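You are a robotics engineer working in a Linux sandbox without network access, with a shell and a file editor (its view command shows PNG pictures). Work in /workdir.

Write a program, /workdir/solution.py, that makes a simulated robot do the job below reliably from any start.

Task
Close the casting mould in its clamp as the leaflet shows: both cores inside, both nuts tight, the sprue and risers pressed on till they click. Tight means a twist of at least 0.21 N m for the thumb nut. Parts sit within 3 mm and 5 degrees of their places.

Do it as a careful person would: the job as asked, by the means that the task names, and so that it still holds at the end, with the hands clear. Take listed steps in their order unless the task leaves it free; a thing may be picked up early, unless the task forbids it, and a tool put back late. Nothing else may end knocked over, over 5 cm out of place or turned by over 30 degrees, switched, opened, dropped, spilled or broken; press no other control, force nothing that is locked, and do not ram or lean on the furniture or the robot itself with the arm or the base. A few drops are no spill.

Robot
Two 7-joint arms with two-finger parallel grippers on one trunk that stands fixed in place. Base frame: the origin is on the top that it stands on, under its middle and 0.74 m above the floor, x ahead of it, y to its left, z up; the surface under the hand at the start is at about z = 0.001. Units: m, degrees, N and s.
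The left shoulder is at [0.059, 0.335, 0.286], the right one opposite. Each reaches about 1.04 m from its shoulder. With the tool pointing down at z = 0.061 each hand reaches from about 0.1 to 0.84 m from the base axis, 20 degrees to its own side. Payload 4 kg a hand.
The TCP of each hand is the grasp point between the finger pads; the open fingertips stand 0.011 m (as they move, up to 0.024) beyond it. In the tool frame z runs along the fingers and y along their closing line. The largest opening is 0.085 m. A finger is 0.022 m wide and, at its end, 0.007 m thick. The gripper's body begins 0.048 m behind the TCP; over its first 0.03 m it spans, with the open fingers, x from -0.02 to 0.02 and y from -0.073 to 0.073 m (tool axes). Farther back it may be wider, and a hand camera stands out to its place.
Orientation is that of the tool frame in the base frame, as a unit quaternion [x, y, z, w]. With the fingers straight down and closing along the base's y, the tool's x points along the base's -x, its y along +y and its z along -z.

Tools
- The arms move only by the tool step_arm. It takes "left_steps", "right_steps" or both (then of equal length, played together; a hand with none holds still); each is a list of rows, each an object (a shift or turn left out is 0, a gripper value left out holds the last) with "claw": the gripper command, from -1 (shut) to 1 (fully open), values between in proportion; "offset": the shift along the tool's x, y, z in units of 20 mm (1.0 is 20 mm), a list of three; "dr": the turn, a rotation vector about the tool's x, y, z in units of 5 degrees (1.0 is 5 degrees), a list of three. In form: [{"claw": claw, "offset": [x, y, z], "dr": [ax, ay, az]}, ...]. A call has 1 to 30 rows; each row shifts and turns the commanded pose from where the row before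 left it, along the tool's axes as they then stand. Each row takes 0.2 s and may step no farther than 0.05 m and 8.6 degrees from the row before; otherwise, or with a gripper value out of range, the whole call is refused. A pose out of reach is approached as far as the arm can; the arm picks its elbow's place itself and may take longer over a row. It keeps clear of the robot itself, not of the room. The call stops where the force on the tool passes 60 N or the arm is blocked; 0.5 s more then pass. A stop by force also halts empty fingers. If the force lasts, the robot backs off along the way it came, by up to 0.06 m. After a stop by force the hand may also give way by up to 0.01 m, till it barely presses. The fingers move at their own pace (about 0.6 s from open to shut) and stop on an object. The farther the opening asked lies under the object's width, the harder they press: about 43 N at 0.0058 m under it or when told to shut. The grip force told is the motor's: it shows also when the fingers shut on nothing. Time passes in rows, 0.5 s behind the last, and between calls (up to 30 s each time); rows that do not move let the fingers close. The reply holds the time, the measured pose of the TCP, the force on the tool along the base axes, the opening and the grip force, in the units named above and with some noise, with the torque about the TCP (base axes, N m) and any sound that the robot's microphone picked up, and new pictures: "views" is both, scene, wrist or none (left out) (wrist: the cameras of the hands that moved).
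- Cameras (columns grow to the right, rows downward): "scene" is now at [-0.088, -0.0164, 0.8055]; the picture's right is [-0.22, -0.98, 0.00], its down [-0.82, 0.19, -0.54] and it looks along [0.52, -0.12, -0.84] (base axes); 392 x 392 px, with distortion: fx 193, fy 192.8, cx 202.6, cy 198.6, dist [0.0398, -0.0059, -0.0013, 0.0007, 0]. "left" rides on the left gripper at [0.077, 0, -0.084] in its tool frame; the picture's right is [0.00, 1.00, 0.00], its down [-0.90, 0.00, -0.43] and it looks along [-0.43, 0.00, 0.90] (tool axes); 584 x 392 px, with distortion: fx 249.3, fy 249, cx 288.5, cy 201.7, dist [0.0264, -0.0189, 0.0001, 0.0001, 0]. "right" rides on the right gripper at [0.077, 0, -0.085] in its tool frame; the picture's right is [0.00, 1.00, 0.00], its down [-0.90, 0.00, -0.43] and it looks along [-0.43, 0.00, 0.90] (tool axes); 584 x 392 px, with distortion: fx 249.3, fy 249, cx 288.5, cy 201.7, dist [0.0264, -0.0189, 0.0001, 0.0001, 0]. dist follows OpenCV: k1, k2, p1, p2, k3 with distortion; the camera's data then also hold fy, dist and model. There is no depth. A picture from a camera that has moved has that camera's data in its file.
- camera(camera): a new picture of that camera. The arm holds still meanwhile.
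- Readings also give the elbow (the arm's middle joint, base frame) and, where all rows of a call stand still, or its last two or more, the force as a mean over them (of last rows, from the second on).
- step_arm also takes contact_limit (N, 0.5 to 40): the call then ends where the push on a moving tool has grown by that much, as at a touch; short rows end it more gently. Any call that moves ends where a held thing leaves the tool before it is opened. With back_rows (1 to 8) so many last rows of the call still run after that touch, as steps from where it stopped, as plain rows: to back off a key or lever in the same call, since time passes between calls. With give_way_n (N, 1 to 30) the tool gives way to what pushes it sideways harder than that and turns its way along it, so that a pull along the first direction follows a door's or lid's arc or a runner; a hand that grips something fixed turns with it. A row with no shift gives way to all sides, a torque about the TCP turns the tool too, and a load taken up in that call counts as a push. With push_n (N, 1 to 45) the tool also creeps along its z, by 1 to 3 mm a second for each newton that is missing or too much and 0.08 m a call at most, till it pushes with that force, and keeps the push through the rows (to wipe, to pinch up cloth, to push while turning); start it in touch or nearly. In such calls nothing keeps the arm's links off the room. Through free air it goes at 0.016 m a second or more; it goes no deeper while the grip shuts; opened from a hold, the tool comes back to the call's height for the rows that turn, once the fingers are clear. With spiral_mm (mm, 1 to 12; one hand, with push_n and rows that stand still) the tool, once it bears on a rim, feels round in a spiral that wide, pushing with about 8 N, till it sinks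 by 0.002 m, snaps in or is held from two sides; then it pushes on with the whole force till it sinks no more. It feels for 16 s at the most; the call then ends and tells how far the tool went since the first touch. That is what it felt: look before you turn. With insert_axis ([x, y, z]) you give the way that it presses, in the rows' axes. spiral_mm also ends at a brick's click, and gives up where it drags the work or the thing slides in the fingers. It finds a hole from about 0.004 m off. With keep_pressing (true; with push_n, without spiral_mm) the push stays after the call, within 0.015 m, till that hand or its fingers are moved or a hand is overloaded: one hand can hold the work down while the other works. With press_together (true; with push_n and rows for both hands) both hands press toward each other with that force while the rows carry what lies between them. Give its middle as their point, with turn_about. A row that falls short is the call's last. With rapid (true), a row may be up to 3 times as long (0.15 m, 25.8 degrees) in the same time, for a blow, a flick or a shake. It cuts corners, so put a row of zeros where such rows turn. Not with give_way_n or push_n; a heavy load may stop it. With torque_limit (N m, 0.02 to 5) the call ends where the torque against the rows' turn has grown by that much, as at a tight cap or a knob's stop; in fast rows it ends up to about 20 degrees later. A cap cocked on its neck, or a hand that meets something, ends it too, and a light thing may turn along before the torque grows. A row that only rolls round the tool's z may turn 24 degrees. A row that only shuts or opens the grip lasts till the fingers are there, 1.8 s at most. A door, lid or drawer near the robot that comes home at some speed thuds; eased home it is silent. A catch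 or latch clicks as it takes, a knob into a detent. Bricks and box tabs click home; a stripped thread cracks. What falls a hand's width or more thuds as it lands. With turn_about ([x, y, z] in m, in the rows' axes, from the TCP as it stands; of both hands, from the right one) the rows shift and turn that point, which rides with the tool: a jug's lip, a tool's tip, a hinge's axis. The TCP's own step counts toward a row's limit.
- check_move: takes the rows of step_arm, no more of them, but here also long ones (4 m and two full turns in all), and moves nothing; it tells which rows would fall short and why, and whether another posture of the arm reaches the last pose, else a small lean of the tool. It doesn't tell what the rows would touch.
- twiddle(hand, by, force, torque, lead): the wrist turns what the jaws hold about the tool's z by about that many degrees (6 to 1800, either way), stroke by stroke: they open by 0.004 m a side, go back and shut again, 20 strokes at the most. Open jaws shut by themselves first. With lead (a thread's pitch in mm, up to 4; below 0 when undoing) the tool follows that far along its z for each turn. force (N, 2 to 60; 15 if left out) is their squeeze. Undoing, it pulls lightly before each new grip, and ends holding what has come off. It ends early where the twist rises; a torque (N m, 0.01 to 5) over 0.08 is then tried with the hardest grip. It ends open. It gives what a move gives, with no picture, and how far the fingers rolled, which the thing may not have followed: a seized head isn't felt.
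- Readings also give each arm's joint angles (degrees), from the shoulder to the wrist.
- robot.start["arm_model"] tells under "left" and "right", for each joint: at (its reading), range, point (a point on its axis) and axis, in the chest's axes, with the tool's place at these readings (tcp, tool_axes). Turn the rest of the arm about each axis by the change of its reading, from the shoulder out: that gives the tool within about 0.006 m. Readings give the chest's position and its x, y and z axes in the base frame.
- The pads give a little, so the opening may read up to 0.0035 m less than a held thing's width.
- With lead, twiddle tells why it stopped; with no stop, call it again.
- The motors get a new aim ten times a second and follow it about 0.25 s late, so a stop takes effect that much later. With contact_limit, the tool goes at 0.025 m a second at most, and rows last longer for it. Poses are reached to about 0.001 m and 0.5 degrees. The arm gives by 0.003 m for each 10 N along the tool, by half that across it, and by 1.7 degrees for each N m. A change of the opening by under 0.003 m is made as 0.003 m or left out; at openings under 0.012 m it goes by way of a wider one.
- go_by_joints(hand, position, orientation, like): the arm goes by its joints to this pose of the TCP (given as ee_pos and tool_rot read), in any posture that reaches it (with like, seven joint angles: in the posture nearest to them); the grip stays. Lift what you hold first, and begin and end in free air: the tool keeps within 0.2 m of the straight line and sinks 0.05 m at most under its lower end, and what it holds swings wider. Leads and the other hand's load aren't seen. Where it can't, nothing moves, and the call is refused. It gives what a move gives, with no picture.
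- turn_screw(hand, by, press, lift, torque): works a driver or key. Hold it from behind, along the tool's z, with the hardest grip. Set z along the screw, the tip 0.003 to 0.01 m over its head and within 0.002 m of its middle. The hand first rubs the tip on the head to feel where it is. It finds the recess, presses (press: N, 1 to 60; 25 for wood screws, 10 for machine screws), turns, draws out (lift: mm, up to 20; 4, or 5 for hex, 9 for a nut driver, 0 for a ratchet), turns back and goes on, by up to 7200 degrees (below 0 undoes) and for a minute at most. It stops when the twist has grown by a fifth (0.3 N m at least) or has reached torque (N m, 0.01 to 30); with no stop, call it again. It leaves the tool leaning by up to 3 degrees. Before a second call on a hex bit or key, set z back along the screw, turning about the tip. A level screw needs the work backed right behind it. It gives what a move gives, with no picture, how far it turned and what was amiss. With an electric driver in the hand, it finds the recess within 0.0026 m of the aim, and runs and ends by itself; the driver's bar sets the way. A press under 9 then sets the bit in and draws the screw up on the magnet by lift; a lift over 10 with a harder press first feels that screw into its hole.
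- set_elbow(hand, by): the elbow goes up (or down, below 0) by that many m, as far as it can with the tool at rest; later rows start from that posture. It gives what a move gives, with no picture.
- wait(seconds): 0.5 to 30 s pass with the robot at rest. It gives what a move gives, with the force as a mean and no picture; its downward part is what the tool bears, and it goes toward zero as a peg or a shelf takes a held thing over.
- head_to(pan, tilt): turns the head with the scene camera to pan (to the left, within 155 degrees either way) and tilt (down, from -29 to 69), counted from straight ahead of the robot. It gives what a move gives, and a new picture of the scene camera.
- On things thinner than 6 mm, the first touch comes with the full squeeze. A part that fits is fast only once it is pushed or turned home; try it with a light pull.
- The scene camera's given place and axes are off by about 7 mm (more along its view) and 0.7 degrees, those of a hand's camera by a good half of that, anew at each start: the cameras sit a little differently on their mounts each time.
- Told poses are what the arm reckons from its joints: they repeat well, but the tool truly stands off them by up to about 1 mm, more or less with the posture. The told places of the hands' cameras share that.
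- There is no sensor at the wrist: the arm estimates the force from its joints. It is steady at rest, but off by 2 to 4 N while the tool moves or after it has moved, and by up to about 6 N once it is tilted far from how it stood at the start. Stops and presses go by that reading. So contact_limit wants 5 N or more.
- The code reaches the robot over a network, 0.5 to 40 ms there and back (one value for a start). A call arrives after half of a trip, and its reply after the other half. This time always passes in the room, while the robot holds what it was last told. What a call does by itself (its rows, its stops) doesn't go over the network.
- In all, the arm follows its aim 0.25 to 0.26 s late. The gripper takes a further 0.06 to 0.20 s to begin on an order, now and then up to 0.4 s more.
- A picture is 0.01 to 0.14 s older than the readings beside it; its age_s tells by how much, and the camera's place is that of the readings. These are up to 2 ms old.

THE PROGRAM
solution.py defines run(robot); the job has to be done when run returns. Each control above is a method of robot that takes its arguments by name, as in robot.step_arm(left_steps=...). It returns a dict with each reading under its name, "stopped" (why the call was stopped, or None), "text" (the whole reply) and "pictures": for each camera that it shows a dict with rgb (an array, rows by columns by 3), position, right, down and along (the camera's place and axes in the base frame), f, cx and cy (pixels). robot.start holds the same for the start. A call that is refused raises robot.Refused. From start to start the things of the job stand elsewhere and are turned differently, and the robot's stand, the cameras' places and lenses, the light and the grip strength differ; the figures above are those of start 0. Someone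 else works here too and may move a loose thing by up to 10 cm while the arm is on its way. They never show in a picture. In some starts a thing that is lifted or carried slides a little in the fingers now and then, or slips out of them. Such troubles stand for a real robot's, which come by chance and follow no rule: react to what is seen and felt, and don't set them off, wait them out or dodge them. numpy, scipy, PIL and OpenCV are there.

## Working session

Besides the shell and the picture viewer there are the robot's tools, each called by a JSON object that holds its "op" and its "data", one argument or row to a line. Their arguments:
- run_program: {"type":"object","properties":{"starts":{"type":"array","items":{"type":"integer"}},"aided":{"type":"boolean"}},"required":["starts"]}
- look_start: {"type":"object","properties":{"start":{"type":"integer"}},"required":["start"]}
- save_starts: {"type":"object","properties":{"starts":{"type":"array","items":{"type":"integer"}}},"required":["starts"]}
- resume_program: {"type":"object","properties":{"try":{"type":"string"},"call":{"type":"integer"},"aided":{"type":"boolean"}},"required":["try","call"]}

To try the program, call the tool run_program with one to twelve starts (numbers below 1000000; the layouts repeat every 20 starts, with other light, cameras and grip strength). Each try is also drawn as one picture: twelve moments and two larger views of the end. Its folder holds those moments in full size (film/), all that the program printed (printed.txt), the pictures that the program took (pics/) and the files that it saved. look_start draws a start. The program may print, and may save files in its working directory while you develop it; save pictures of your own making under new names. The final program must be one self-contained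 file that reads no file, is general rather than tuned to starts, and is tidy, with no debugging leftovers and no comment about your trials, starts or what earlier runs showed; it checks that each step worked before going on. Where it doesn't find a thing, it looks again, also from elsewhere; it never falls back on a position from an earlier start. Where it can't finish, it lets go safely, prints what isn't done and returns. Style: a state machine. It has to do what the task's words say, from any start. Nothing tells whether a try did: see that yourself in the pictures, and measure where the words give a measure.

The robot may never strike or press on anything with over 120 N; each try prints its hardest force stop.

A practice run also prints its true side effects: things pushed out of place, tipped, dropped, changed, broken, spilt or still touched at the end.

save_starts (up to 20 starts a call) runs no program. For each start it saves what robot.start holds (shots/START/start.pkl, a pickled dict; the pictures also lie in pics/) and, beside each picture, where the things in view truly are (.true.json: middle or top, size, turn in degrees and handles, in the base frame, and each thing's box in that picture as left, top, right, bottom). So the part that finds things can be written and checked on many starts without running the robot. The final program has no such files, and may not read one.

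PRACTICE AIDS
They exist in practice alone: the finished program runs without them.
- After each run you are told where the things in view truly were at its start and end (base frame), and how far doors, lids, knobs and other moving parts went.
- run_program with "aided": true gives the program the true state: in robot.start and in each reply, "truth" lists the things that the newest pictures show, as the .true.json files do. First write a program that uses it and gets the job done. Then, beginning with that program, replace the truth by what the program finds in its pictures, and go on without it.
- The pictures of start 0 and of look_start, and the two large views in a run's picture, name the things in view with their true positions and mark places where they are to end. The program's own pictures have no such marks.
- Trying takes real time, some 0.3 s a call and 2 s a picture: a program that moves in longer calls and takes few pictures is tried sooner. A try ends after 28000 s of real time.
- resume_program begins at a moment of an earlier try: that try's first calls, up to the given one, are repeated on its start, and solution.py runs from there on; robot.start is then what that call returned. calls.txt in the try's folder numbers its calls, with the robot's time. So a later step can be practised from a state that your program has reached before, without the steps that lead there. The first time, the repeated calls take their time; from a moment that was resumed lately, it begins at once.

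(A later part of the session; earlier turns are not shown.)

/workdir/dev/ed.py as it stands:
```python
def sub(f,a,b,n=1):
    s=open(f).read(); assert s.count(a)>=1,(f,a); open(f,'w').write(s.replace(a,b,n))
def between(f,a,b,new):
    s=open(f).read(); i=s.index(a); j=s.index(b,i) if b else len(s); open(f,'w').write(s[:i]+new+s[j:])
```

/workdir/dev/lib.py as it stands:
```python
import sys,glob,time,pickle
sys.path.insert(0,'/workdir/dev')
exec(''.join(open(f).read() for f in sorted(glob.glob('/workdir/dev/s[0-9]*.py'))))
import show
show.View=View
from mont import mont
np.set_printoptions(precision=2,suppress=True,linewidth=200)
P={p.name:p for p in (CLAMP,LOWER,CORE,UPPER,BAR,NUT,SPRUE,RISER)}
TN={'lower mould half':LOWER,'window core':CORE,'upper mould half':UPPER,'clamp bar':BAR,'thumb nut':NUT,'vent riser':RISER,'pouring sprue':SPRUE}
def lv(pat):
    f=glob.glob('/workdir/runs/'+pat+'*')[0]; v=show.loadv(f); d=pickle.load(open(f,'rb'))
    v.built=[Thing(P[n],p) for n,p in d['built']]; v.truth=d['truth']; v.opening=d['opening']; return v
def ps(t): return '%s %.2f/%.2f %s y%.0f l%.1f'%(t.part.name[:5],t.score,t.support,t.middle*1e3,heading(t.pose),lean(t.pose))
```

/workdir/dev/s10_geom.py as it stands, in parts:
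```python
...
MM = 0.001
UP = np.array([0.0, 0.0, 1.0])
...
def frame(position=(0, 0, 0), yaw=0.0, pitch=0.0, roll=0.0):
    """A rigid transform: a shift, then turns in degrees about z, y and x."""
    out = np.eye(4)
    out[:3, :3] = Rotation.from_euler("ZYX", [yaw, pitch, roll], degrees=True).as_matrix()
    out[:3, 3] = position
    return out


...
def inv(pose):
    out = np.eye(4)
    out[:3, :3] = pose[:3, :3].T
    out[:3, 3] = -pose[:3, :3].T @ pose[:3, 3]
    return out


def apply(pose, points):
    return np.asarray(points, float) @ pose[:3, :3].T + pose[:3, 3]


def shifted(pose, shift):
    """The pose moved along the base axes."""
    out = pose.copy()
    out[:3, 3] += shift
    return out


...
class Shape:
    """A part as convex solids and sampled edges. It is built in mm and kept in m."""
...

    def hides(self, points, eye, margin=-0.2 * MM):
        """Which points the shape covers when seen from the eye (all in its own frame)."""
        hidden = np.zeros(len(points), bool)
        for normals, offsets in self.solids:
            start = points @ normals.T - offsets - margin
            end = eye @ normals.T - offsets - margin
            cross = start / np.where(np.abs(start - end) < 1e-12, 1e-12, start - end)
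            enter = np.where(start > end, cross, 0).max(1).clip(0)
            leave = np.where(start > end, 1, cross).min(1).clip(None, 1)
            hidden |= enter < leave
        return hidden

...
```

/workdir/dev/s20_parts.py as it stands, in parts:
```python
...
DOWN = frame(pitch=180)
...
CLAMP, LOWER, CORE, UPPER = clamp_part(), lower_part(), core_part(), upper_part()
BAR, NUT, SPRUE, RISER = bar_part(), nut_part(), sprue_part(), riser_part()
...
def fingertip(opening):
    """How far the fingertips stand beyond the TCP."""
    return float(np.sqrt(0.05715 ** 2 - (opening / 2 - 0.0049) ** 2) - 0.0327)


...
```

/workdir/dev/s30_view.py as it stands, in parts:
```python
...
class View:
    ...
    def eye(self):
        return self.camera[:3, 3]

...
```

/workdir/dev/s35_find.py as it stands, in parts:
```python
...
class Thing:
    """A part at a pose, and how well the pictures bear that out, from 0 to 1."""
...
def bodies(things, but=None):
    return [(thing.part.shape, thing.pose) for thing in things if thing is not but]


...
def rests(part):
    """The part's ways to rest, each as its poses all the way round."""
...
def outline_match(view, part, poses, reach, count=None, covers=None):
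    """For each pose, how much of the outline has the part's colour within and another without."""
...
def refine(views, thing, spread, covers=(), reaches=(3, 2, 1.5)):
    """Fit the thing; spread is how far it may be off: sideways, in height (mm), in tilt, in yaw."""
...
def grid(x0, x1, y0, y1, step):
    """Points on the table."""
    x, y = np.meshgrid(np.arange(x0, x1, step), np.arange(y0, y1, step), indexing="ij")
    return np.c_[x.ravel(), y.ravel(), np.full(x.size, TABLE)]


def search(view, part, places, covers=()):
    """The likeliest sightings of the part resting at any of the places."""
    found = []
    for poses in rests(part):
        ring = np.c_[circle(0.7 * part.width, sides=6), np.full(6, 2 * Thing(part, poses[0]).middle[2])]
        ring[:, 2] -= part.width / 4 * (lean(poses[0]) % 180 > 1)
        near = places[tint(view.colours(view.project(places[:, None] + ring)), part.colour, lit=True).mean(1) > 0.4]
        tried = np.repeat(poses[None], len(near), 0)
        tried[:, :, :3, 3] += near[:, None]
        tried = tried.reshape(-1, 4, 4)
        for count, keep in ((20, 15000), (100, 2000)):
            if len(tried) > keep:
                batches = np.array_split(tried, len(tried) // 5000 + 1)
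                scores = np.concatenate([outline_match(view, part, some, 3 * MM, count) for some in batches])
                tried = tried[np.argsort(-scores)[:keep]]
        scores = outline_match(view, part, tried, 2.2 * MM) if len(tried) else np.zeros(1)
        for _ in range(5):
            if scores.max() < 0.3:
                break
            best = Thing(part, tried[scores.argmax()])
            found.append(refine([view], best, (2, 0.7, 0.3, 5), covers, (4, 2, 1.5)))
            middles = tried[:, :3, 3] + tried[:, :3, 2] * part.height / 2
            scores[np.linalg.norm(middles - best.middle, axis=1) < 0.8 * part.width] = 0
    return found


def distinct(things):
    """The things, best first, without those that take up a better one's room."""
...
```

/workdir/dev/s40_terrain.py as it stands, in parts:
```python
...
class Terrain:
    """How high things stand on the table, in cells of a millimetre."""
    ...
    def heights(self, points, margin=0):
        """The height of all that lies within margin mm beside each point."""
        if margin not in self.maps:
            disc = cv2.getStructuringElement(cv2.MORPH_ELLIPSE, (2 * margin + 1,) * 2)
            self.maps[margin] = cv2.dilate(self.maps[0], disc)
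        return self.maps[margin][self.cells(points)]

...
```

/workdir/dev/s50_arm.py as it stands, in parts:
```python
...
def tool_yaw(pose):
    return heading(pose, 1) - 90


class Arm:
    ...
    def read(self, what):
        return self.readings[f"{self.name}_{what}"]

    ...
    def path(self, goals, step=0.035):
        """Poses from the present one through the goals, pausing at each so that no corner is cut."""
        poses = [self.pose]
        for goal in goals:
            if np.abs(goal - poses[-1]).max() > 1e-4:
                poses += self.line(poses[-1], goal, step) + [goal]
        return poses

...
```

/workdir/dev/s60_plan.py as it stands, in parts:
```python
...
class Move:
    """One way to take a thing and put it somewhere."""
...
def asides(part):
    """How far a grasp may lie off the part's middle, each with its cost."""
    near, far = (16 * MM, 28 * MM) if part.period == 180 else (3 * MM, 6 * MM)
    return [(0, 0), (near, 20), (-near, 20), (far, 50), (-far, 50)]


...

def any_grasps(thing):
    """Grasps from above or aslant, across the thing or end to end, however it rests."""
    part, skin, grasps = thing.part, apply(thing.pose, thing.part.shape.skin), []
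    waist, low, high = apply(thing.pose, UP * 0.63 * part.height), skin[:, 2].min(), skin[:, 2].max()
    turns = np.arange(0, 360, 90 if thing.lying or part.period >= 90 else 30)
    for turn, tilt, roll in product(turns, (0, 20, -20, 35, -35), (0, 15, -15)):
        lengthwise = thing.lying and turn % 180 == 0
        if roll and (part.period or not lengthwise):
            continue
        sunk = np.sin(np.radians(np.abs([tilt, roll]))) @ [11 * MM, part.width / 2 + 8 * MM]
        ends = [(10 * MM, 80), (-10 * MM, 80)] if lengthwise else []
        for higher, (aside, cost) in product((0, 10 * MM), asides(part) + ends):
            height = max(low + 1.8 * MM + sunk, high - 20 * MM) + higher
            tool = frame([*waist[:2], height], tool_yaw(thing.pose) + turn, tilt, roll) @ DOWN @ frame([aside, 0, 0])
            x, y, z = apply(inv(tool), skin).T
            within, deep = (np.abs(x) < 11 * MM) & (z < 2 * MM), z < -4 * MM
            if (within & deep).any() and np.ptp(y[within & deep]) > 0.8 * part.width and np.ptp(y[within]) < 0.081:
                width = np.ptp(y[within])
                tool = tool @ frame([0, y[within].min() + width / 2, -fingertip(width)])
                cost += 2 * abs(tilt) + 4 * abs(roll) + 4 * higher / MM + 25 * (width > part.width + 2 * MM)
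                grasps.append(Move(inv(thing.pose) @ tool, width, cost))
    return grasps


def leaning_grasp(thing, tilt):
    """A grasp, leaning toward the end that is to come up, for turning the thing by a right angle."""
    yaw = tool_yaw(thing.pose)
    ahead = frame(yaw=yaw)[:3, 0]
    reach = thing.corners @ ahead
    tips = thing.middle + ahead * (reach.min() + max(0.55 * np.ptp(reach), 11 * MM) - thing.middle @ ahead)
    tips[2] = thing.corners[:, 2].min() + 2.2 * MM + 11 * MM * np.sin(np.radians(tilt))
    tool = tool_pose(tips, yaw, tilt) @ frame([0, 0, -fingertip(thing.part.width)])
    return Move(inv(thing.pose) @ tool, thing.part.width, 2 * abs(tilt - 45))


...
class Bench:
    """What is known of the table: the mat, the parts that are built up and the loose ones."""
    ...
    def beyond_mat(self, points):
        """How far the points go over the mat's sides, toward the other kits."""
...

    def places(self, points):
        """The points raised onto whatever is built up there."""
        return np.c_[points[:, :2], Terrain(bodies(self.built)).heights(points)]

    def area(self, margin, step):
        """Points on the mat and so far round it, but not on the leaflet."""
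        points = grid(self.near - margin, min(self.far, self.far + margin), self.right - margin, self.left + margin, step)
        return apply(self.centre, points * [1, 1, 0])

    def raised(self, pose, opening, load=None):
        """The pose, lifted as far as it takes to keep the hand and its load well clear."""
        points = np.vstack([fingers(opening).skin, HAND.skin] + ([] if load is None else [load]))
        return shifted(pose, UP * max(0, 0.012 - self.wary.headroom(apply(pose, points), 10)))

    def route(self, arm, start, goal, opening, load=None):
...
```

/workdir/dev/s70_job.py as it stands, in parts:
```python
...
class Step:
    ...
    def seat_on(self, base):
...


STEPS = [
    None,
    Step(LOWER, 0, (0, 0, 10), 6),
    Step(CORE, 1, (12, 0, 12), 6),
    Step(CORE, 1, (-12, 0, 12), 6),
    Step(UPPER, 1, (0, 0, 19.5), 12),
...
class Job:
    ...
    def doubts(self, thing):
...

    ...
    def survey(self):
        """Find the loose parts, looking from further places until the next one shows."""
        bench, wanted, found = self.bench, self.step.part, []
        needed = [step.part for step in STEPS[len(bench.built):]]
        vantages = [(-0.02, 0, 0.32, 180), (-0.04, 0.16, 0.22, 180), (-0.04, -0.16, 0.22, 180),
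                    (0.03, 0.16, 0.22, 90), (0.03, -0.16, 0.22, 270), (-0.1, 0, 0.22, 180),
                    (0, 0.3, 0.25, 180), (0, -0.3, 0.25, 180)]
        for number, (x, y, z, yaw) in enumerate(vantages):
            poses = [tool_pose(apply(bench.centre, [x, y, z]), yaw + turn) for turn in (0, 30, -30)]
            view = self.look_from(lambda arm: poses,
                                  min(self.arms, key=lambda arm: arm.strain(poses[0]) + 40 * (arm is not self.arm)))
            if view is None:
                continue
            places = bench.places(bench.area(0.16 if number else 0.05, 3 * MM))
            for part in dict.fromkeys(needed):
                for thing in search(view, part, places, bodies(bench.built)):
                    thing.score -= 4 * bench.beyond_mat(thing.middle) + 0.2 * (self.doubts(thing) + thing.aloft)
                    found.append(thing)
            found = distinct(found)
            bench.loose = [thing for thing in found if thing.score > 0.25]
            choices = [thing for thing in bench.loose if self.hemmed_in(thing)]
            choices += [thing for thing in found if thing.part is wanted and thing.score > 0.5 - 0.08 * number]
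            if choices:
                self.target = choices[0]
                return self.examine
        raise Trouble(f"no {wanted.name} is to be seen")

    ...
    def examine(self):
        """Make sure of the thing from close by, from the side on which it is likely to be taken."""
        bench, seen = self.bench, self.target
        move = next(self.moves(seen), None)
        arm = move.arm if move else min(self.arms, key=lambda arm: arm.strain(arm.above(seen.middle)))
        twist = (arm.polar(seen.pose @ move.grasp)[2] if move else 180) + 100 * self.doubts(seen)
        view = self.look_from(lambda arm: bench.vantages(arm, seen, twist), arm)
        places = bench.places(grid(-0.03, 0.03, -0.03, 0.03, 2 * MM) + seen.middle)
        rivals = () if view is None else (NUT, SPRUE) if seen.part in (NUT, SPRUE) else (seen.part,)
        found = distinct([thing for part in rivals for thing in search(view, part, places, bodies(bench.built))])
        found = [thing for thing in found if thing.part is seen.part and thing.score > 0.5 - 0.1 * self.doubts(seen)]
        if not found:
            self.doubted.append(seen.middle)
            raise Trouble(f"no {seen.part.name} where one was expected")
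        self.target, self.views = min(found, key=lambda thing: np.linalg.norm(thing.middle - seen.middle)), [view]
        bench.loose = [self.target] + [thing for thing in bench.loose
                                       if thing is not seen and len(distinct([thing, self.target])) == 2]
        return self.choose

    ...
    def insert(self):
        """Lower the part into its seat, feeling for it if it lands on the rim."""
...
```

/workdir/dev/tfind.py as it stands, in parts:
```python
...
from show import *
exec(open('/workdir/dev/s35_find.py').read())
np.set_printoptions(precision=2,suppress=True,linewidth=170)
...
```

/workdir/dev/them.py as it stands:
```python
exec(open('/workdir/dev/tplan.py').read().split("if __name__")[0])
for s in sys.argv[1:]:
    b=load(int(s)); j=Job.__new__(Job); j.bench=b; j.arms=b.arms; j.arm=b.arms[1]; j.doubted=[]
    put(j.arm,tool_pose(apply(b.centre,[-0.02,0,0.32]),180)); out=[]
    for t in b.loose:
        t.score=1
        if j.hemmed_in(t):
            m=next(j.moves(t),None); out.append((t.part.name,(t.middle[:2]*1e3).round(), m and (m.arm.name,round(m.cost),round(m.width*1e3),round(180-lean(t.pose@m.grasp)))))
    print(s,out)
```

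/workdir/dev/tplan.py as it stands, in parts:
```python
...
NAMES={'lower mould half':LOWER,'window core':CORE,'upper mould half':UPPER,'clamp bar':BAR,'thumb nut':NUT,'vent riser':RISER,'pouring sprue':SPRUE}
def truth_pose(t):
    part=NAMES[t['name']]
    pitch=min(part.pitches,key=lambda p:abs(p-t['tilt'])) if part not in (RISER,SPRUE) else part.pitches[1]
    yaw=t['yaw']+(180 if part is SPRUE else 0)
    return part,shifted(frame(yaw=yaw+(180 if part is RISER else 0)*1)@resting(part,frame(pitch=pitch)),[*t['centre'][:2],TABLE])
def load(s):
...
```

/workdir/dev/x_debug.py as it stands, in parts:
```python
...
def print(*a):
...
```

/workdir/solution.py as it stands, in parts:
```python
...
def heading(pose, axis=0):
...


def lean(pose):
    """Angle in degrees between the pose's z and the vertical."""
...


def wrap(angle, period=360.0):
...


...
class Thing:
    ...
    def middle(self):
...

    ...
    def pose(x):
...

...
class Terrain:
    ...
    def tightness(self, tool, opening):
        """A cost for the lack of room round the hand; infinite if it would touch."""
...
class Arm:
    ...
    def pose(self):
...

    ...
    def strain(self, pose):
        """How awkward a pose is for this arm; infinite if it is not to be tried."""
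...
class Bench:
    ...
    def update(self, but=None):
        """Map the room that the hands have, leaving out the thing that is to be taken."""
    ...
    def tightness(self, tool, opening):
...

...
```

```bash
cd /workdir; cat > /tmp/e5.py <<'EOF'
import sys; sys.path.insert(0,'/workdir/dev')
from ed import *
f='/workdir/dev/s35_find.py'
sub(f,'''            found.append(refine([view], best, (2, 0.7, 0.3, 5), covers, (4, 2, 1.5)))
''','''            thing = refine([view], best, (2, 0.7, 0.3, 5), covers, (4, 2, 1.5))
            if len(poses) > 1 and 0.1 < thing.support < 0.85:
                turned = np.array([shifted(pose, thing.middle - Thing(part, pose).middle) for pose in poses])
                other = Thing(part, turned[outline_match(view, part, turned, MM).argmax()])
                thing = max(thing, refine([view], other, (2, 0.7, 0.3, 5), covers), key=lambda each: each.score)
            found.append(thing)
''')
f='/workdir/dev/s60_plan.py'
between(f,'    def places(self','    def area(','''    def places(self, points):
        """The points raised onto the flat parts that are built up there."""
        flat = Shape()
        flat.hulls = [apply(thing.pose, hull) for thing in self.built for hull in thing.part.shape.hulls
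                      if np.ptp(hull[:, 0]) > 0.05]
        return np.c_[points[:, :2], Terrain([(flat, np.eye(4))]).heights(points)]

    def unlikely(self, thing):
        """How much less a sighting counts for lying off the mat, on the mould or within it."""
        skin = apply(thing.pose, thing.part.shape.skin)
        within = np.any([shape.holds(apply(inv(pose), skin)) for shape, pose in bodies(self.built)], axis=0)
        return 4 * self.beyond_mat(thing.middle) + 0.25 * thing.aloft + 2 * within.mean()

''')
f='/workdir/dev/s10_geom.py'
sub(f,'''    def hides(self''','''    def holds(self, points):
        """Which points lie well within the shape."""
        return np.any([(points @ normals.T < offsets - MM).all(1) for normals, offsets in self.solids], axis=0)

    def hides(self''')
f='/workdir/dev/s70_job.py'
sub(f,"thing.score -= 4 * bench.beyond_mat(thing.middle) + 0.2 * (self.doubts(thing) + thing.aloft)","thing.score -= bench.unlikely(thing) + 0.12 * self.doubts(thing)")
between(f,"        places = bench.places(grid(-0.03","        if not found:",'''        places, covers = bench.places(grid(-0.03, 0.03, -0.03, 0.03, 2 * MM) + seen.middle), bodies(bench.built)
        rivals = () if view is None else (NUT, SPRUE) if seen.part in (NUT, SPRUE) else (seen.part,)
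        found = distinct([thing for part in rivals for thing in search(view, part, places, covers)])
        for thing in found:
            thing.score = max(thing.score, refine([view], thing, (2, 1.5, 8, 5), covers).score) - bench.unlikely(thing)
        found = [thing for thing in found if thing.part is seen.part and thing.score > 0.5 - 0.1 * self.doubts(seen)]
''')
f='/workdir/dev/s60_plan.py'
between(f,'def any_grasps','def leaning_grasp','''def any_grasps(thing):
    """Grasps from above or aslant, across the thing, end to end or corner to corner, however it rests."""
    part, skin, grasps = thing.part, apply(thing.pose, thing.part.shape.skin), []
    waist, low, high = apply(thing.pose, UP * 0.63 * part.height), skin[:, 2].min(), skin[:, 2].max()
    turns = np.arange(0, 360, 15 if thing.lying else 90 if part.period >= 90 else 30)
    for turn, tilt, roll in product(turns, (0, 20, -20, 35, -35), (0, 15, -15)):
        lengthwise, skew = thing.lying and turn % 180 == 0, thing.lying and turn % 90 != 0
        if roll and (part.period or not lengthwise):
            continue
        sunk = np.sin(np.radians(np.abs([tilt, roll]))) @ [11 * MM, part.width / 2 + 8 * MM]
        ends = [(10 * MM, 80), (-10 * MM, 80)] if lengthwise else []
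        for higher, (aside, cost) in product((0, 10 * MM), asides(part) + ends):
            height = max(low + 1.8 * MM + sunk, high - 20 * MM) + higher
            tool = frame([*waist[:2], height], tool_yaw(thing.pose) + turn, tilt, roll) @ DOWN @ frame([aside, 0, 0])
            x, y, z = apply(inv(tool), skin).T
            within, deep = (np.abs(x) < 11 * MM) & (z < 2 * MM), z < -4 * MM
            if not (within & deep).any() or np.ptp(y[within & deep]) < 0.8 * part.width or np.ptp(y[within]) > 0.081:
                continue
            width = np.ptp(y[within])
            if skew and (max(abs(x[y.argmax()]), abs(x[y.argmin()])) > 9 * MM
                         or abs(x[y.argmax()] - x[y.argmin()]) > 0.27 * width):
                continue
            tool = tool @ frame([0, y[within].min() + width / 2, -fingertip(width)])
            cost += 2 * abs(tilt) + 4 * abs(roll) + 4 * higher / MM + 25 * (width > part.width + 2 * MM) + 50 * skew
            grasps.append(Move(inv(thing.pose) @ tool, width, cost))
    return grasps


''')
f='/workdir/dev/tplan.py'
sub(f,"yaw=t['yaw']+(180 if part is SPRUE else 0)","yaw=t['yaw']+(180 if part is SPRUE else 0)+180*FLIP*(part is RISER)")
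sub(f,"def truth_pose","import os\nFLIP=int(os.environ.get('FLIP',1))\ndef truth_pose")
EOF
python3 /tmp/e5.py
cat > /tmp/t2.py <<'EOF'
exec(open('/workdir/dev/lib.py').read())
import re
def ex(pat,c,part):
    v=lv(pat); cov=bodies(v.built); pl=grid(-0.03,0.03,-0.03,0.03,2*MM)+[c[0]*MM,c[1]*MM,0]
    b=Bench.__new__(Bench); b.built=v.built; pl=b.places(pl)
    f=distinct(search(v,part,pl,cov))
    print(pat,[ps(t)+' tilt:%.2f'%refine([v], t, (2, 1.5, 8, 5), cov).score for t in f])
for pat,c in (('017_start8/v023',(403,-241)),('017_start16/v022',(314,-98)),('017_start18/v017',(511,-87)),('017_start1/v024',(110,51)),('017_start1/v054',(202,83)),('017_start1/v049',(110,51)),('017_start1/v031',(318,125)),('017_start1/v035',(318,65)),('017_start1/v039',(265,21)),('017_start1/v044',(318,171))):
    for d in (0,0.7,1.3): ex(pat,np.array(c)+d,CORE)
EOF
python3 /tmp/t2.py | cut -c1-250; (python3 dev/tplan.py 0 1 2 3 4 5 6 7 8 9 > /tmp/p1.txt & python3 dev/tplan.py 10 11 12 13 14 15 16 17 18 19 > /tmp/p2.txt; wait); cat /tmp/p1.txt /tmp/p2.txt | sed -E 's/ lo.*\|sp/ sp/'
```

```text
017_start8/v023 ['core 1.00/1.00 [ 402.47 -241.36   13.6 ] y65 l0.1 tilt:1.00']
017_start8/v023 ['core 1.00/1.00 [ 402.48 -241.38   13.64] y65 l0.1 tilt:1.00']
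017_start8/v023 ['core 1.00/1.00 [ 402.46 -241.4    13.63] y65 l0.1 tilt:1.00']
017_start16/v022 ['core 1.00/1.00 [314.56 -98.2   13.53] y-17 l0.1 tilt:1.00']
017_start16/v022 ['core 1.00/1.00 [314.62 -98.2   13.59] y72 l0.1 tilt:1.00']
017_start16/v022 ['core 1.00/1.00 [314.63 -98.21  13.6 ] y72 l0.1 tilt:1.00']
017_start18/v017 ['core 0.87/0.87 [511.39 -87.07  13.2 ] y40 l0.1 tilt:0.91']
017_start18/v017 ['core 0.93/0.93 [511.19 -86.56  13.51] y45 l0.1 tilt:0.97']
017_start18/v017 ['core 0.92/0.92 [511.16 -86.59  13.47] y45 l0.1 tilt:0.97']
017_start1/v024 ['core 0.48/0.68 [108.32  52.21  13.47] y66 l0.0 tilt:0.38']
017_start1/v024 ['core 0.38/0.46 [110.85  50.1   13.5 ] y66 l0.0 tilt:0.51']
017_start1/v024 ['core 0.48/0.68 [108.31  52.17  13.47] y66 l0.0 tilt:0.37']
017_start1/v054 ['core 0.97/0.97 [201.31  82.4   13.62] y60 l0.1 tilt:0.96']
017_start1/v054 ['core 0.98/0.98 [201.28  82.39  13.66] y59 l0.1 tilt:0.96']
017_start1/v054 ['core 0.98/0.98 [201.28  82.41  13.64] y59 l0.1 tilt:0.96']
017_start1/v049 ['core 0.43/0.51 [111.25  50.49  13.47] y62 l0.0 tilt:0.34']
017_start1/v049 ['core 0.39/0.49 [111.54  51.26  13.51] y69 l0.0 tilt:0.31']
017_start1/v049 ['core 0.44/0.53 [111.25  50.46  13.47] y62 l0.0 tilt:0.35']
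017_start1/v031 ['core 0.26/0.38 [322.7  103.28  24.5 ] y48 l90.0 tilt:0.25', 'core 0.25/0.36 [321.54 119.77  24.51] y-72 l90.0 tilt:0.24', 'core 0.21/0.52 [286.43 140.48  29.54] y3 l0.0 tilt:0.24', 'core 0.17/0.34 [315.88 140.69  24.46] y-122 l90.0 
017_start1/v031 ['core 0.30/0.40 [319.86 106.83  24.49] y19 l90.0 tilt:0.49', 'core 0.20/0.53 [288.07 140.58  29.49] y0 l0.0 tilt:0.23', 'core 0.17/0.35 [315.88 140.73  24.47] y-129 l90.0 tilt:0.19']
017_start1/v031 ['core 0.26/0.42 [319.86 131.05  24.51] y16 l90.0 tilt:0.36', 'core 0.20/0.35 [321.48 116.9   24.47] y-138 l90.0 tilt:0.22', 'core 0.19/0.51 [288.04 140.57  29.51] y90 l0.0 tilt:0.23', 'core 0.17/0.25 [321.25  95.82  24.45] y21 l90.0 
017_start1/v035 ['core 0.39/0.63 [287.47  47.81  29.46] y85 l0.0 tilt:0.23', 'core 0.36/0.45 [319.94  78.26  24.46] y-33 l90.0 tilt:0.54', 'core 0.25/0.42 [319.91  51.96  24.49] y37 l90.0 tilt:0.34', 'core 0.22/0.34 [321.49  93.52  24.53] y-172 l90.0
017_start1/v035 ['core 0.36/0.64 [287.89  46.77  29.5 ] y5 l0.0 tilt:0.34', 'core 0.35/0.46 [319.91  91.93  24.46] y-162 l90.0 tilt:0.56', 'core 0.31/0.47 [319.92  61.76  24.48] y13 l90.0 tilt:0.41', 'core 0.12/0.41 [301.98  47.21  24.44] y103 l90.0 
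017_start1/v035 ['core 0.38/0.65 [287.84  46.79  29.52] y5 l0.0 tilt:0.39', 'core 0.33/0.43 [319.93  77.54  24.52] y-65 l90.0 tilt:0.53', 'core 0.32/0.43 [319.89  91.97  24.44] y174 l90.0 tilt:0.55', 'core 0.31/0.47 [319.91  61.69  24.49] y-34 l90.0 
017_start1/v039 ['core 0.33/0.55 [289.92  24.58  24.39] y104 l90.0 tilt:0.33', 'core 0.32/0.45 [273.11  19.95  24.4 ] y-77 l90.0 tilt:0.34', 'core 0.31/0.49 [292.07  44.57  29.45] y89 l0.0 tilt:0.36', 'core 0.30/0.43 [256.79  24.6   24.46] y177 l90.0
017_start1/v039 ['core 0.37/0.56 [295.52  24.47  24.56] y-109 l90.0 tilt:0.38', 'core 0.36/0.54 [255.75  19.27  29.48] y0 l0.1 tilt:0.34', 'core 0.33/0.47 [272.44  20.51  24.44] y-67 l90.0 tilt:0.36', 'core 0.31/0.48 [294.4   44.56  29.55] y89 l0.0 t
017_start1/v039 ['core 0.36/0.54 [295.61  24.47  24.54] y-115 l90.0 tilt:0.39', 'core 0.30/0.43 [272.93  19.96  24.44] y-154 l90.0 tilt:0.33', 'core 0.30/0.46 [295.08  44.57  29.55] y89 l0.0 tilt:0.31', 'core 0.29/0.42 [256.79  24.58  24.48] y-148 l9
017_start1/v044 ['core 0.43/0.58 [319.99 170.56  29.53] y-0 l0.1 tilt:0.48', 'core 0.37/0.64 [303.73 170.55  24.48] y-84 l90.0 tilt:0.36', 'core 0.28/0.43 [301.58 145.03  24.44] y55 l90.0 tilt:0.25', 'core 0.27/0.41 [319.78 154.66  24.52] y167 l90.0 
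017_start1/v044 ['core 0.44/0.60 [317.94 166.53  24.59] y-59 l90.0 tilt:0.42', 'core 0.28/0.49 [301.26 166.53  24.52] y-85 l90.0 tilt:0.29', 'core 0.27/0.38 [298.02 145.09  24.53] y151 l90.0 tilt:0.27', 'core 0.20/0.31 [320.98 140.54  24.52] y-67 l90
017_start1/v044 ['core 0.47/0.69 [286.94 166.56  24.55] y-45 l90.0 tilt:0.48', 'core 0.43/0.58 [317.99 166.53  24.54] y-55 l90.0 tilt:0.44', 'core 0.41/0.51 [300.8  146.77  24.46] y-93 l90.0 tilt:0.43', 'core 0.31/0.54 [301.98 166.51  24.47] y-99 l90
0 sp lR29/20:167 lU:47 lS:18 |ri lR13/0:191 lU:48 lS:37 |ri lR13/0:144 lU:48 lS:36 cpu 7
1 sp rR29/0:186 lU:39 lS:22 |ri lR13/0:176 lU:51 lS:33 |ri lR13/0:159 lU:51 lS:27 cpu 7
2 sp lR29/0:172 lU:47 lS:18 |ri lR35/0:216 lU:48 lS:37 |ri lR13/0:179 lU:48 lS:36 cpu 7
3 sp lR29/0:146 lU:47 lS:18 |ri lR35/0:208 lU:48 lS:37 |ri rR36/0:255 lU:44 lS:36 cpu 7
4 sp rR29/0:223 lU:41 lS:22 |ri lR13/0:195 lU:69 lS:46 |ri rR35/0:249 rU:62 rS:37 cpu 7
5 sp lU:57 lS:12 |ri lR13/0:197 lU:46 lS:28 |ri lR13/0:124 lU:39 lS:27 cpu 6
6 sp rR29/0:189 rU:47 rS:14 |ri rR13/0:197 rU:55 rS:39 |ri rR13/0:177 lU:56 lS:35 cpu 7
7 sp lU:92 lS:11 |ri lR13/0:174 lU:49 lS:28 |ri lR13/0:200 lU:49 lS:33 cpu 6
8 sp rR29/0:163 lU:45 lS:6 |ri lR13/0:187 lU:50 lS:28 |ri NONE(439,-75) cpu 6
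9 sp rU:116 rS:4 |ri rR13/0:181 lU:43 lS:32 |ri lR13/0:169 lU:40 lS:28 cpu 7
10 sp lR40/0:242 rU:43 rS:17 |ri rR13/0:196 lU:47 lS:32 |ri lR13/0:196 rU:41 rS:30 cpu 8
11 sp lR29/0:135 lU:37 lS:12 |ri lR13/0:183 lU:39 lS:28 |ri lR13/0:156 lU:39 lS:28 cpu 7
12 sp lR29/0:168 lU:47 lS:17 |ri lR13/0:243 lU:48 lS:37 |ri lR13/0:157 lU:48 lS:36 cpu 7
13 sp rR29/0:165 lU:42 lS:17 |ri lR35/0:217 lU:48 lS:36 |ri lR35/0:207 lU:48 lS:36 cpu 7
14 sp lR40/0:214 lU:45 lS:10 |ri rR13/0:198 lU:60 lS:30 |ri cpu 5
15 sp rR29/0:184 rU:63 rS:12 |ri rR13/0:203 rU:65 rS:44 |ri lR13/0:211 lU:54 rS:43 cpu 7
16 sp lR29/0:157 lU:45 lS:22 |ri lR13/0:184 lU:50 rS:57 |ri lR13/15:244 lU:50 rS:52 cpu 6
17 sp rR29/0:175 lU:37 lS:22 |ri lR13/0:158 lU:49 lS:44 |ri lR13/0:191 lU:49 lS:43 cpu 7
18 sp rR29/0:166 lU:34 lS:12 |ri lR13/0:185 lU:39 lS:28 |ri rU:103 rS:30 cpu 7
19 sp lU:68 lS:15 |ri lR13/0:154 lU:39 lS:30 |ri lU:81 lS:40 cpu 5
```

```bash
cd /workdir; cat > /tmp/e6.py <<'EOF'
import sys; sys.path.insert(0,'/workdir/dev')
from ed import *
f='/workdir/dev/s70_job.py'
between(f,"        for thing in found:\n            thing.score = max","        if not found:",'''        found = [thing for thing in found if thing.part is seen.part and thing.score - bench.unlikely(thing) > 0.35]
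''')
EOF
python3 /tmp/e6.py
cat > /tmp/t3.py <<'EOF'
exec(open('/workdir/dev/lib.py').read())
import importlib.util
sp=importlib.util.spec_from_file_location('old','/workdir/runs/017_start8/solution.py'); old=importlib.util.module_from_spec(sp); sys.modules['old']=old; sp.loader.exec_module(old)
rng=np.random.default_rng(0)
for pat,c in (('017_start8/v023',(403,-241)),('017_start16/v022',(314,-98)),('017_start18/v017',(511,-87))):
    v=lv(pat); o=[];n=[]
    for k in range(25):
        pl=grid(-0.03,0.03,-0.03,0.03,2*MM)+[(c[0]+rng.uniform(-1,1))*MM,(c[1]+rng.uniform(-1,1))*MM,0]
        o.append(max(t.score for t in old.search(v,old.CORE,pl,bodies(v.built)))); n.append(max(t.score for t in search(v,CORE,pl,bodies(v.built))))
    print(pat,np.sort(o)[:8],np.sort(n)[:8])
EOF
python3 /tmp/t3.py; python3 dev/them.py 3 8 16
cat > /tmp/t4.py <<'EOF'
exec(open('/workdir/dev/tplan.py').read().split("if __name__")[0])
b=load(8); t=[t for t in b.loose if t.part is RISER and t.middle[0]<0.45][0]; print(t.pose[:3,3],heading(t.pose))
b.built[0].pose[:2,3]=[0.388,-0.055]
for full in (0,1):
  if full:
    for step in STEPS[1:-1]: b.built.append(Thing(step.part,step.seat_on(b.built[step.base])))
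    b.loose=[t]
  b.update(but=t); gs=any_grasps(t); print(len(gs))
  for g in sorted(gs,key=lambda g:g.cost):
    tool=t.pose@g.grasp; ti=[b.tightness(tool,g.width+k*MM) for k in (14,7)]
    if min(ti)<np.inf: print(full,'c%.0f w%.0f yaw%.0f tilt%.0f'%(g.cost,g.width*1e3,wrap(tool_yaw(tool)),180-lean(tool)),ti,[round(min(999,a.strain(tool))) for a in b.arms])
EOF
python3 /tmp/t4.py | awk '{k=$1} c[k]++<14'
```

```text
017_start8/v023 [0.36 0.38 1.   1.   1.   1.   1.   1.  ] [1. 1. 1. 1. 1. 1. 1. 1.]
017_start16/v022 [0.42 0.45 0.49 0.5  1.   1.   1.   1.  ] [1. 1. 1. 1. 1. 1. 1. 1.]
017_start18/v017 [0.42 0.44 0.87 0.87 0.87 0.87 0.87 0.88] [0.87 0.87 0.87 0.87 0.87 0.88 0.88 0.88]
3 []
8 [('riser', array([439., -75.]), ('right', 332, 36, 0))]
16 []
[ 0.44798882 -0.06061488  0.01048957] 57.99999999999999
406
0 c95 w36 yaw-2 tilt0 [50.0, 50.0] [17, 18]
0 c95 w36 yaw178 tilt0 [50.0, 50.0] [3, 1]
0 c115 w36 yaw-2 tilt20 [150.0, 150.0] [999, 999]
0 c125 w36 yaw-2 tilt0 [15.0, 15.0] [17, 18]
0 c125 w36 yaw178 tilt0 [15.0, 15.0] [3, 1]
0 c135 w36 yaw-2 tilt20 [15.0, 15.0] [999, 999]
0 c165 w36 yaw-2 tilt20 [15.0, 15.0] [999, 999]
0 c275 w16 yaw49 tilt38 [75, 75] [999, 999]
406
1 c115 w36 yaw-2 tilt20 [150.0, 150.0] [999, 999]
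1 c135 w36 yaw-2 tilt20 [15.0, 15.0] [999, 999]
1 c165 w36 yaw-2 tilt20 [15.0, 15.0] [999, 999]
1 c275 w16 yaw49 tilt38 [75, 75] [999, 999]
```

```bash
cd /workdir; awk '$1>825 && $1<885' runs/017_start16/log.txt | sed -E 's/ T \[[^]]*\]//' | cut -c1-200; grep -h -B2 -A2 spiral runs/017_start{1,3,16}/log.txt | sed -E 's/ T \[[^]]*\]//' | cut -c1-330
```

```text
 825.1       {'contact_limit': 6} [288.7 75.0 128.9] y-90.3 l179.9 F [1.8, -0.8, 3.7] op 0.0 28.7  stopped in row 7 (right hand): the force on the tool changed by as much as was asked
 826.2       {'push_n': 15} [289.2 75.7 127.6] y-90.3 l179.7 F [1.3, -3.1, 13.7] op 0.0 28.7  
 827.3       {'push_n': 25} [288.3 74.9 127.4] y-90.3 l179.8 F [-3.2, -7.1, 26.1] op 0.0 29.1 snap heard: snap
 829.7 check r riser
 829.7     fit1 riser 0.78/0.81 [288.0 72.7 70.4] y0.1 l0.4 moved [-0.3   0.64  0.39] v087 TRUE-est [ 0.11 -0.59 -0.39] tilt 0
 829.7 survey r riser
 834.6     loose riser 0.86 (164 31) l94, riser 0.30 (185 31) l180 cpu 0.5 v088
 834.6 examine r riser
 840.2     target riser 0.97 [180.7 30.2 10.5] y178.9 l93.8 cpu 1.0 v089 TRUE-est [ 0.27  0.45 -0.35] tilt 94
 840.2 choose r riser
 840.2     plan r cost 237 op 27 tw 104>210 tilt 0 [376.9 233.1 10.5] y-90.0 l93.8 cpu 0.6
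 840.2 approach r riser
 846.6     fit1 riser 0.00/0.00 [180.8 30.5 10.4] y179.5 l93.8 moved [ 0.1   0.07 -0.04] v090 TRUE-est [ 0.17  0.38 -0.32] tilt 94
 846.6     fit2 riser 0.00/0.00 [180.6 30.2 10.2] y179.0 l93.8 moved [-0.22 -0.11 -0.22] v090 TRUE-est [ 0.39  0.49 -0.1 ] tilt 94
 846.6     fit2 riser 0.00/0.00 [180.6 30.4 11.2] y179.2 l96.0 moved [-0.1  -0.05  0.08] v090 TRUE-est [ 0.28  0.43 -0.39] tilt 94
 846.6 !! approach: the riser is no longer where it was
 846.6 recover r riser
 848.9 survey r riser
 852.6     loose riser 0.87 (163 32) l94 cpu 0.5 v091
 852.6 examine r riser
 857.2     target riser 0.85 [180.5 30.0 10.3] y178.5 l93.8 cpu 1.0 v092 TRUE-est [ 0.43  0.56 -0.15] tilt 94
 857.2 choose r riser
 857.2     plan r cost 231 op 27 tw 104>210 tilt 0 [376.9 233.1 10.5] y-90.0 l93.8 cpu 0.7
 857.2 approach r riser
 862.5     fit1 riser 0.92/0.95 [180.9 30.2 10.3] y178.9 l93.8 moved [0.36 0.13 0.02] v093 TRUE-est [ 0.07  0.43 -0.18] tilt 94
 862.5     fit2 riser 0.84/0.88 [180.8 30.1 10.1] y178.9 l93.8 moved [-0.14 -0.1  -0.17] v093 TRUE-est [ 0.21  0.52 -0.01] tilt 94
 862.5     fit2 riser 0.87/0.92 [180.6 30.1 9.6] y178.7 l92.1 moved [-0.36 -0.08 -0.17] v093 TRUE-est [ 0.43  0.5  -0.01] tilt 94
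 862.5 grasp r riser
 864.3       {'contact_limit': 9} [159.2 30.7 28.2] y178.9 l180.0 F [1.7, 0.5, 2.0] op 0.0269 0.1  
 865.2     held [21.46 -0.   17.97] change [-0.13 -0.   -0.01] [-0.    0.    0.01] v094 TRUE-est [0.34 0.41 0.99] tilt 94
 865.2 carry r riser
 871.1 set_down r riser
 871.1     slide [21.47 -0.   17.93] change [ 0.    0.   -0.04] [-0.    0.01 -0.  ] v095 TRUE-est [-0.83  0.69  0.95] tilt 94
 874.2       {'contact_limit': 7} [377.4 211.6 27.6] y-90.1 l179.9 F [1.2, 0.8, 3.2] op 0.0125 38.5  
 875.2 examine r riser
 878.2     target riser 0.78 [380.4 233.2 10.3] y-91.6 l93.8 cpu 0.6 v096 TRUE-est [-0.91  0.79 -0.22] tilt 94
 878.2 choose r riser
 878.2     plan r cost 54 op 27 tw 223>193 tilt 45 [302.7 -159.0 2.0] y-120.0 l0.0 cpu 0.2
 878.2 approach r riser
 882.5     fit1 riser 0.92/0.92 [380.1 233.9 10.4] y-91.8 l93.8 moved [-0.33  0.74  0.07] v097 TRUE-est [-0.58  0.05 -0.29] tilt 94
 882.5     fit2 riser 0.81/0.87 [380.2 233.6 11.6] y-91.9 l93.8 moved [ 0.11 -0.31  1.24] v097 TRUE-est [-0.69  0.36 -1.53] tilt 94
 882.5     fit2 riser 0.81/0.87 [380.2 233.4 11.6] y-91.7 l92.3 moved [ 0.1  -0.49  1.68] v097 TRUE-est [-0.68  0.54 -1.97] tilt 94
 883.9 grasp r riser
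 600.2       {'contact_limit': 6} [288.1 94.8 65.5] y90.0 l179.7 F [-0.3, 0.3, -1.4] op 0.0476 48.5  stopped in row 9 (left hand): the force on the tool changed by as much as was asked
 600.2     slide [ 0.84 -0.   31.64] change [-0. -0. -0.] [ 0. -0.  0.] v066 TRUE-est [-0.17  0.08 -0.12] tilt 0
 617.5       {'push_n': 10, 'spiral_mm': 3} [287.0 95.3 62.3] y89.5 l179.7 F [3.7, -1.3, 5.2] op 0.0501 49.2  the left tool went since the first touch: [-0.0009, 0.0007, -0.0006]
 617.5     over seat -0.83
 617.5 release l upper mould half
--
 169.2       {'contact_limit': 6} [338.4 8.0 66.2] y-90.0 l179.8 F [1.4, 2.8, -1.0] op 0.0132 45.3  stopped in row 6 (right hand): the force on the tool changed by as much as was asked
 169.2     slide [-0.6   0.33 38.65] change [ 0.   -0.    0.18] [ 0. -0. -0.] v026 TRUE-est [0.16 0.61 0.95] tilt 0
 179.2       {'push_n': 10, 'spiral_mm': 3} [336.6 5.6 61.2] y-89.8 l178.6 F [0.1, 4.3, -1.1] op 0.0127 44.8  the right tool went since the first touch: [-0.0019, -0.0027, -0.0049] | stopped in row 3 (right hand): it sank and bears again, or is held from two sides
 179.2     over seat -1.45
 179.2 release r core
--
 259.6       {'contact_limit': 6} [288.3 44.8 66.3] y-89.7 l179.5 F [0.7, 0.9, 1.9] op 0.048 38.2  stopped in row 9 (right hand): the force on the tool changed by as much as was asked
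 259.6     slide [ 0.01 -0.21 32.24] change [-0.01 -0.   -0.01] [-0.    0.03  0.  ] v040 TRUE-est [-0.1  -0.59 -0.31] tilt 0
 276.8       {'push_n': 10, 'spiral_mm': 3} [287.1 44.9 63.4] y-91.5 l178.5 F [7.8, -2.5, 12.0] op 0.0499 39.1  the right tool went since the first touch: [-0.0012, -0.0002, -0.0004]
 276.8     over seat -0.34
 276.8 release r upper mould half
```

```bash
cd /workdir; ls dev; wc -l dev/s*.py dev/x_debug.py; cat dev/build.sh; cat dev/ed.py
```

```text
ba.py
ba_left.pkl
ba_right.pkl
build.sh
col.py
ed.py
lib.py
lib0.py
lib1.py
meas.py
meas2.py
mont.py
s10_geom.py
s20_parts.py
s30_view.py
s35_find.py
s40_terrain.py
s50_arm.py
s60_plan.py
s70_job.py
show.py
st012.pkl
tfind.py
theld.py
them.py
tmap.py
tplan.py
x_base.py
x_data.py
x_debug.py
x_nut.py
x_phys.py
x_tip.py
  162 dev/s10_geom.py
  120 dev/s20_parts.py
  121 dev/s30_view.py
  243 dev/s35_find.py
   47 dev/s40_terrain.py
  160 dev/s50_arm.py
  237 dev/s60_plan.py
  541 dev/s70_job.py
   28 dev/show.py
  114 dev/x_debug.py
 1773 total
#!/bin/bash
# usage: build.sh final | dev [state.pkl]
cd /workdir/dev
cat s[0-9]*.py > ../solution.py
if [ "$1" != final ]; then cat x_debug.py >> ../solution.py; [ -n "$2" ] && echo "RESUME = '$2'" >> ../solution.py; fi
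cd ..; python3 -c "import solution" && wc -l solution.py
def sub(f,a,b,n=1):
    s=open(f).read(); assert s.count(a)>=1,(f,a); open(f,'w').write(s.replace(a,b,n))
def between(f,a,b,new):
    s=open(f).read(); i=s.index(a); j=s.index(b,i) if b else len(s); open(f,'w').write(s[:i]+new+s[j:])
```

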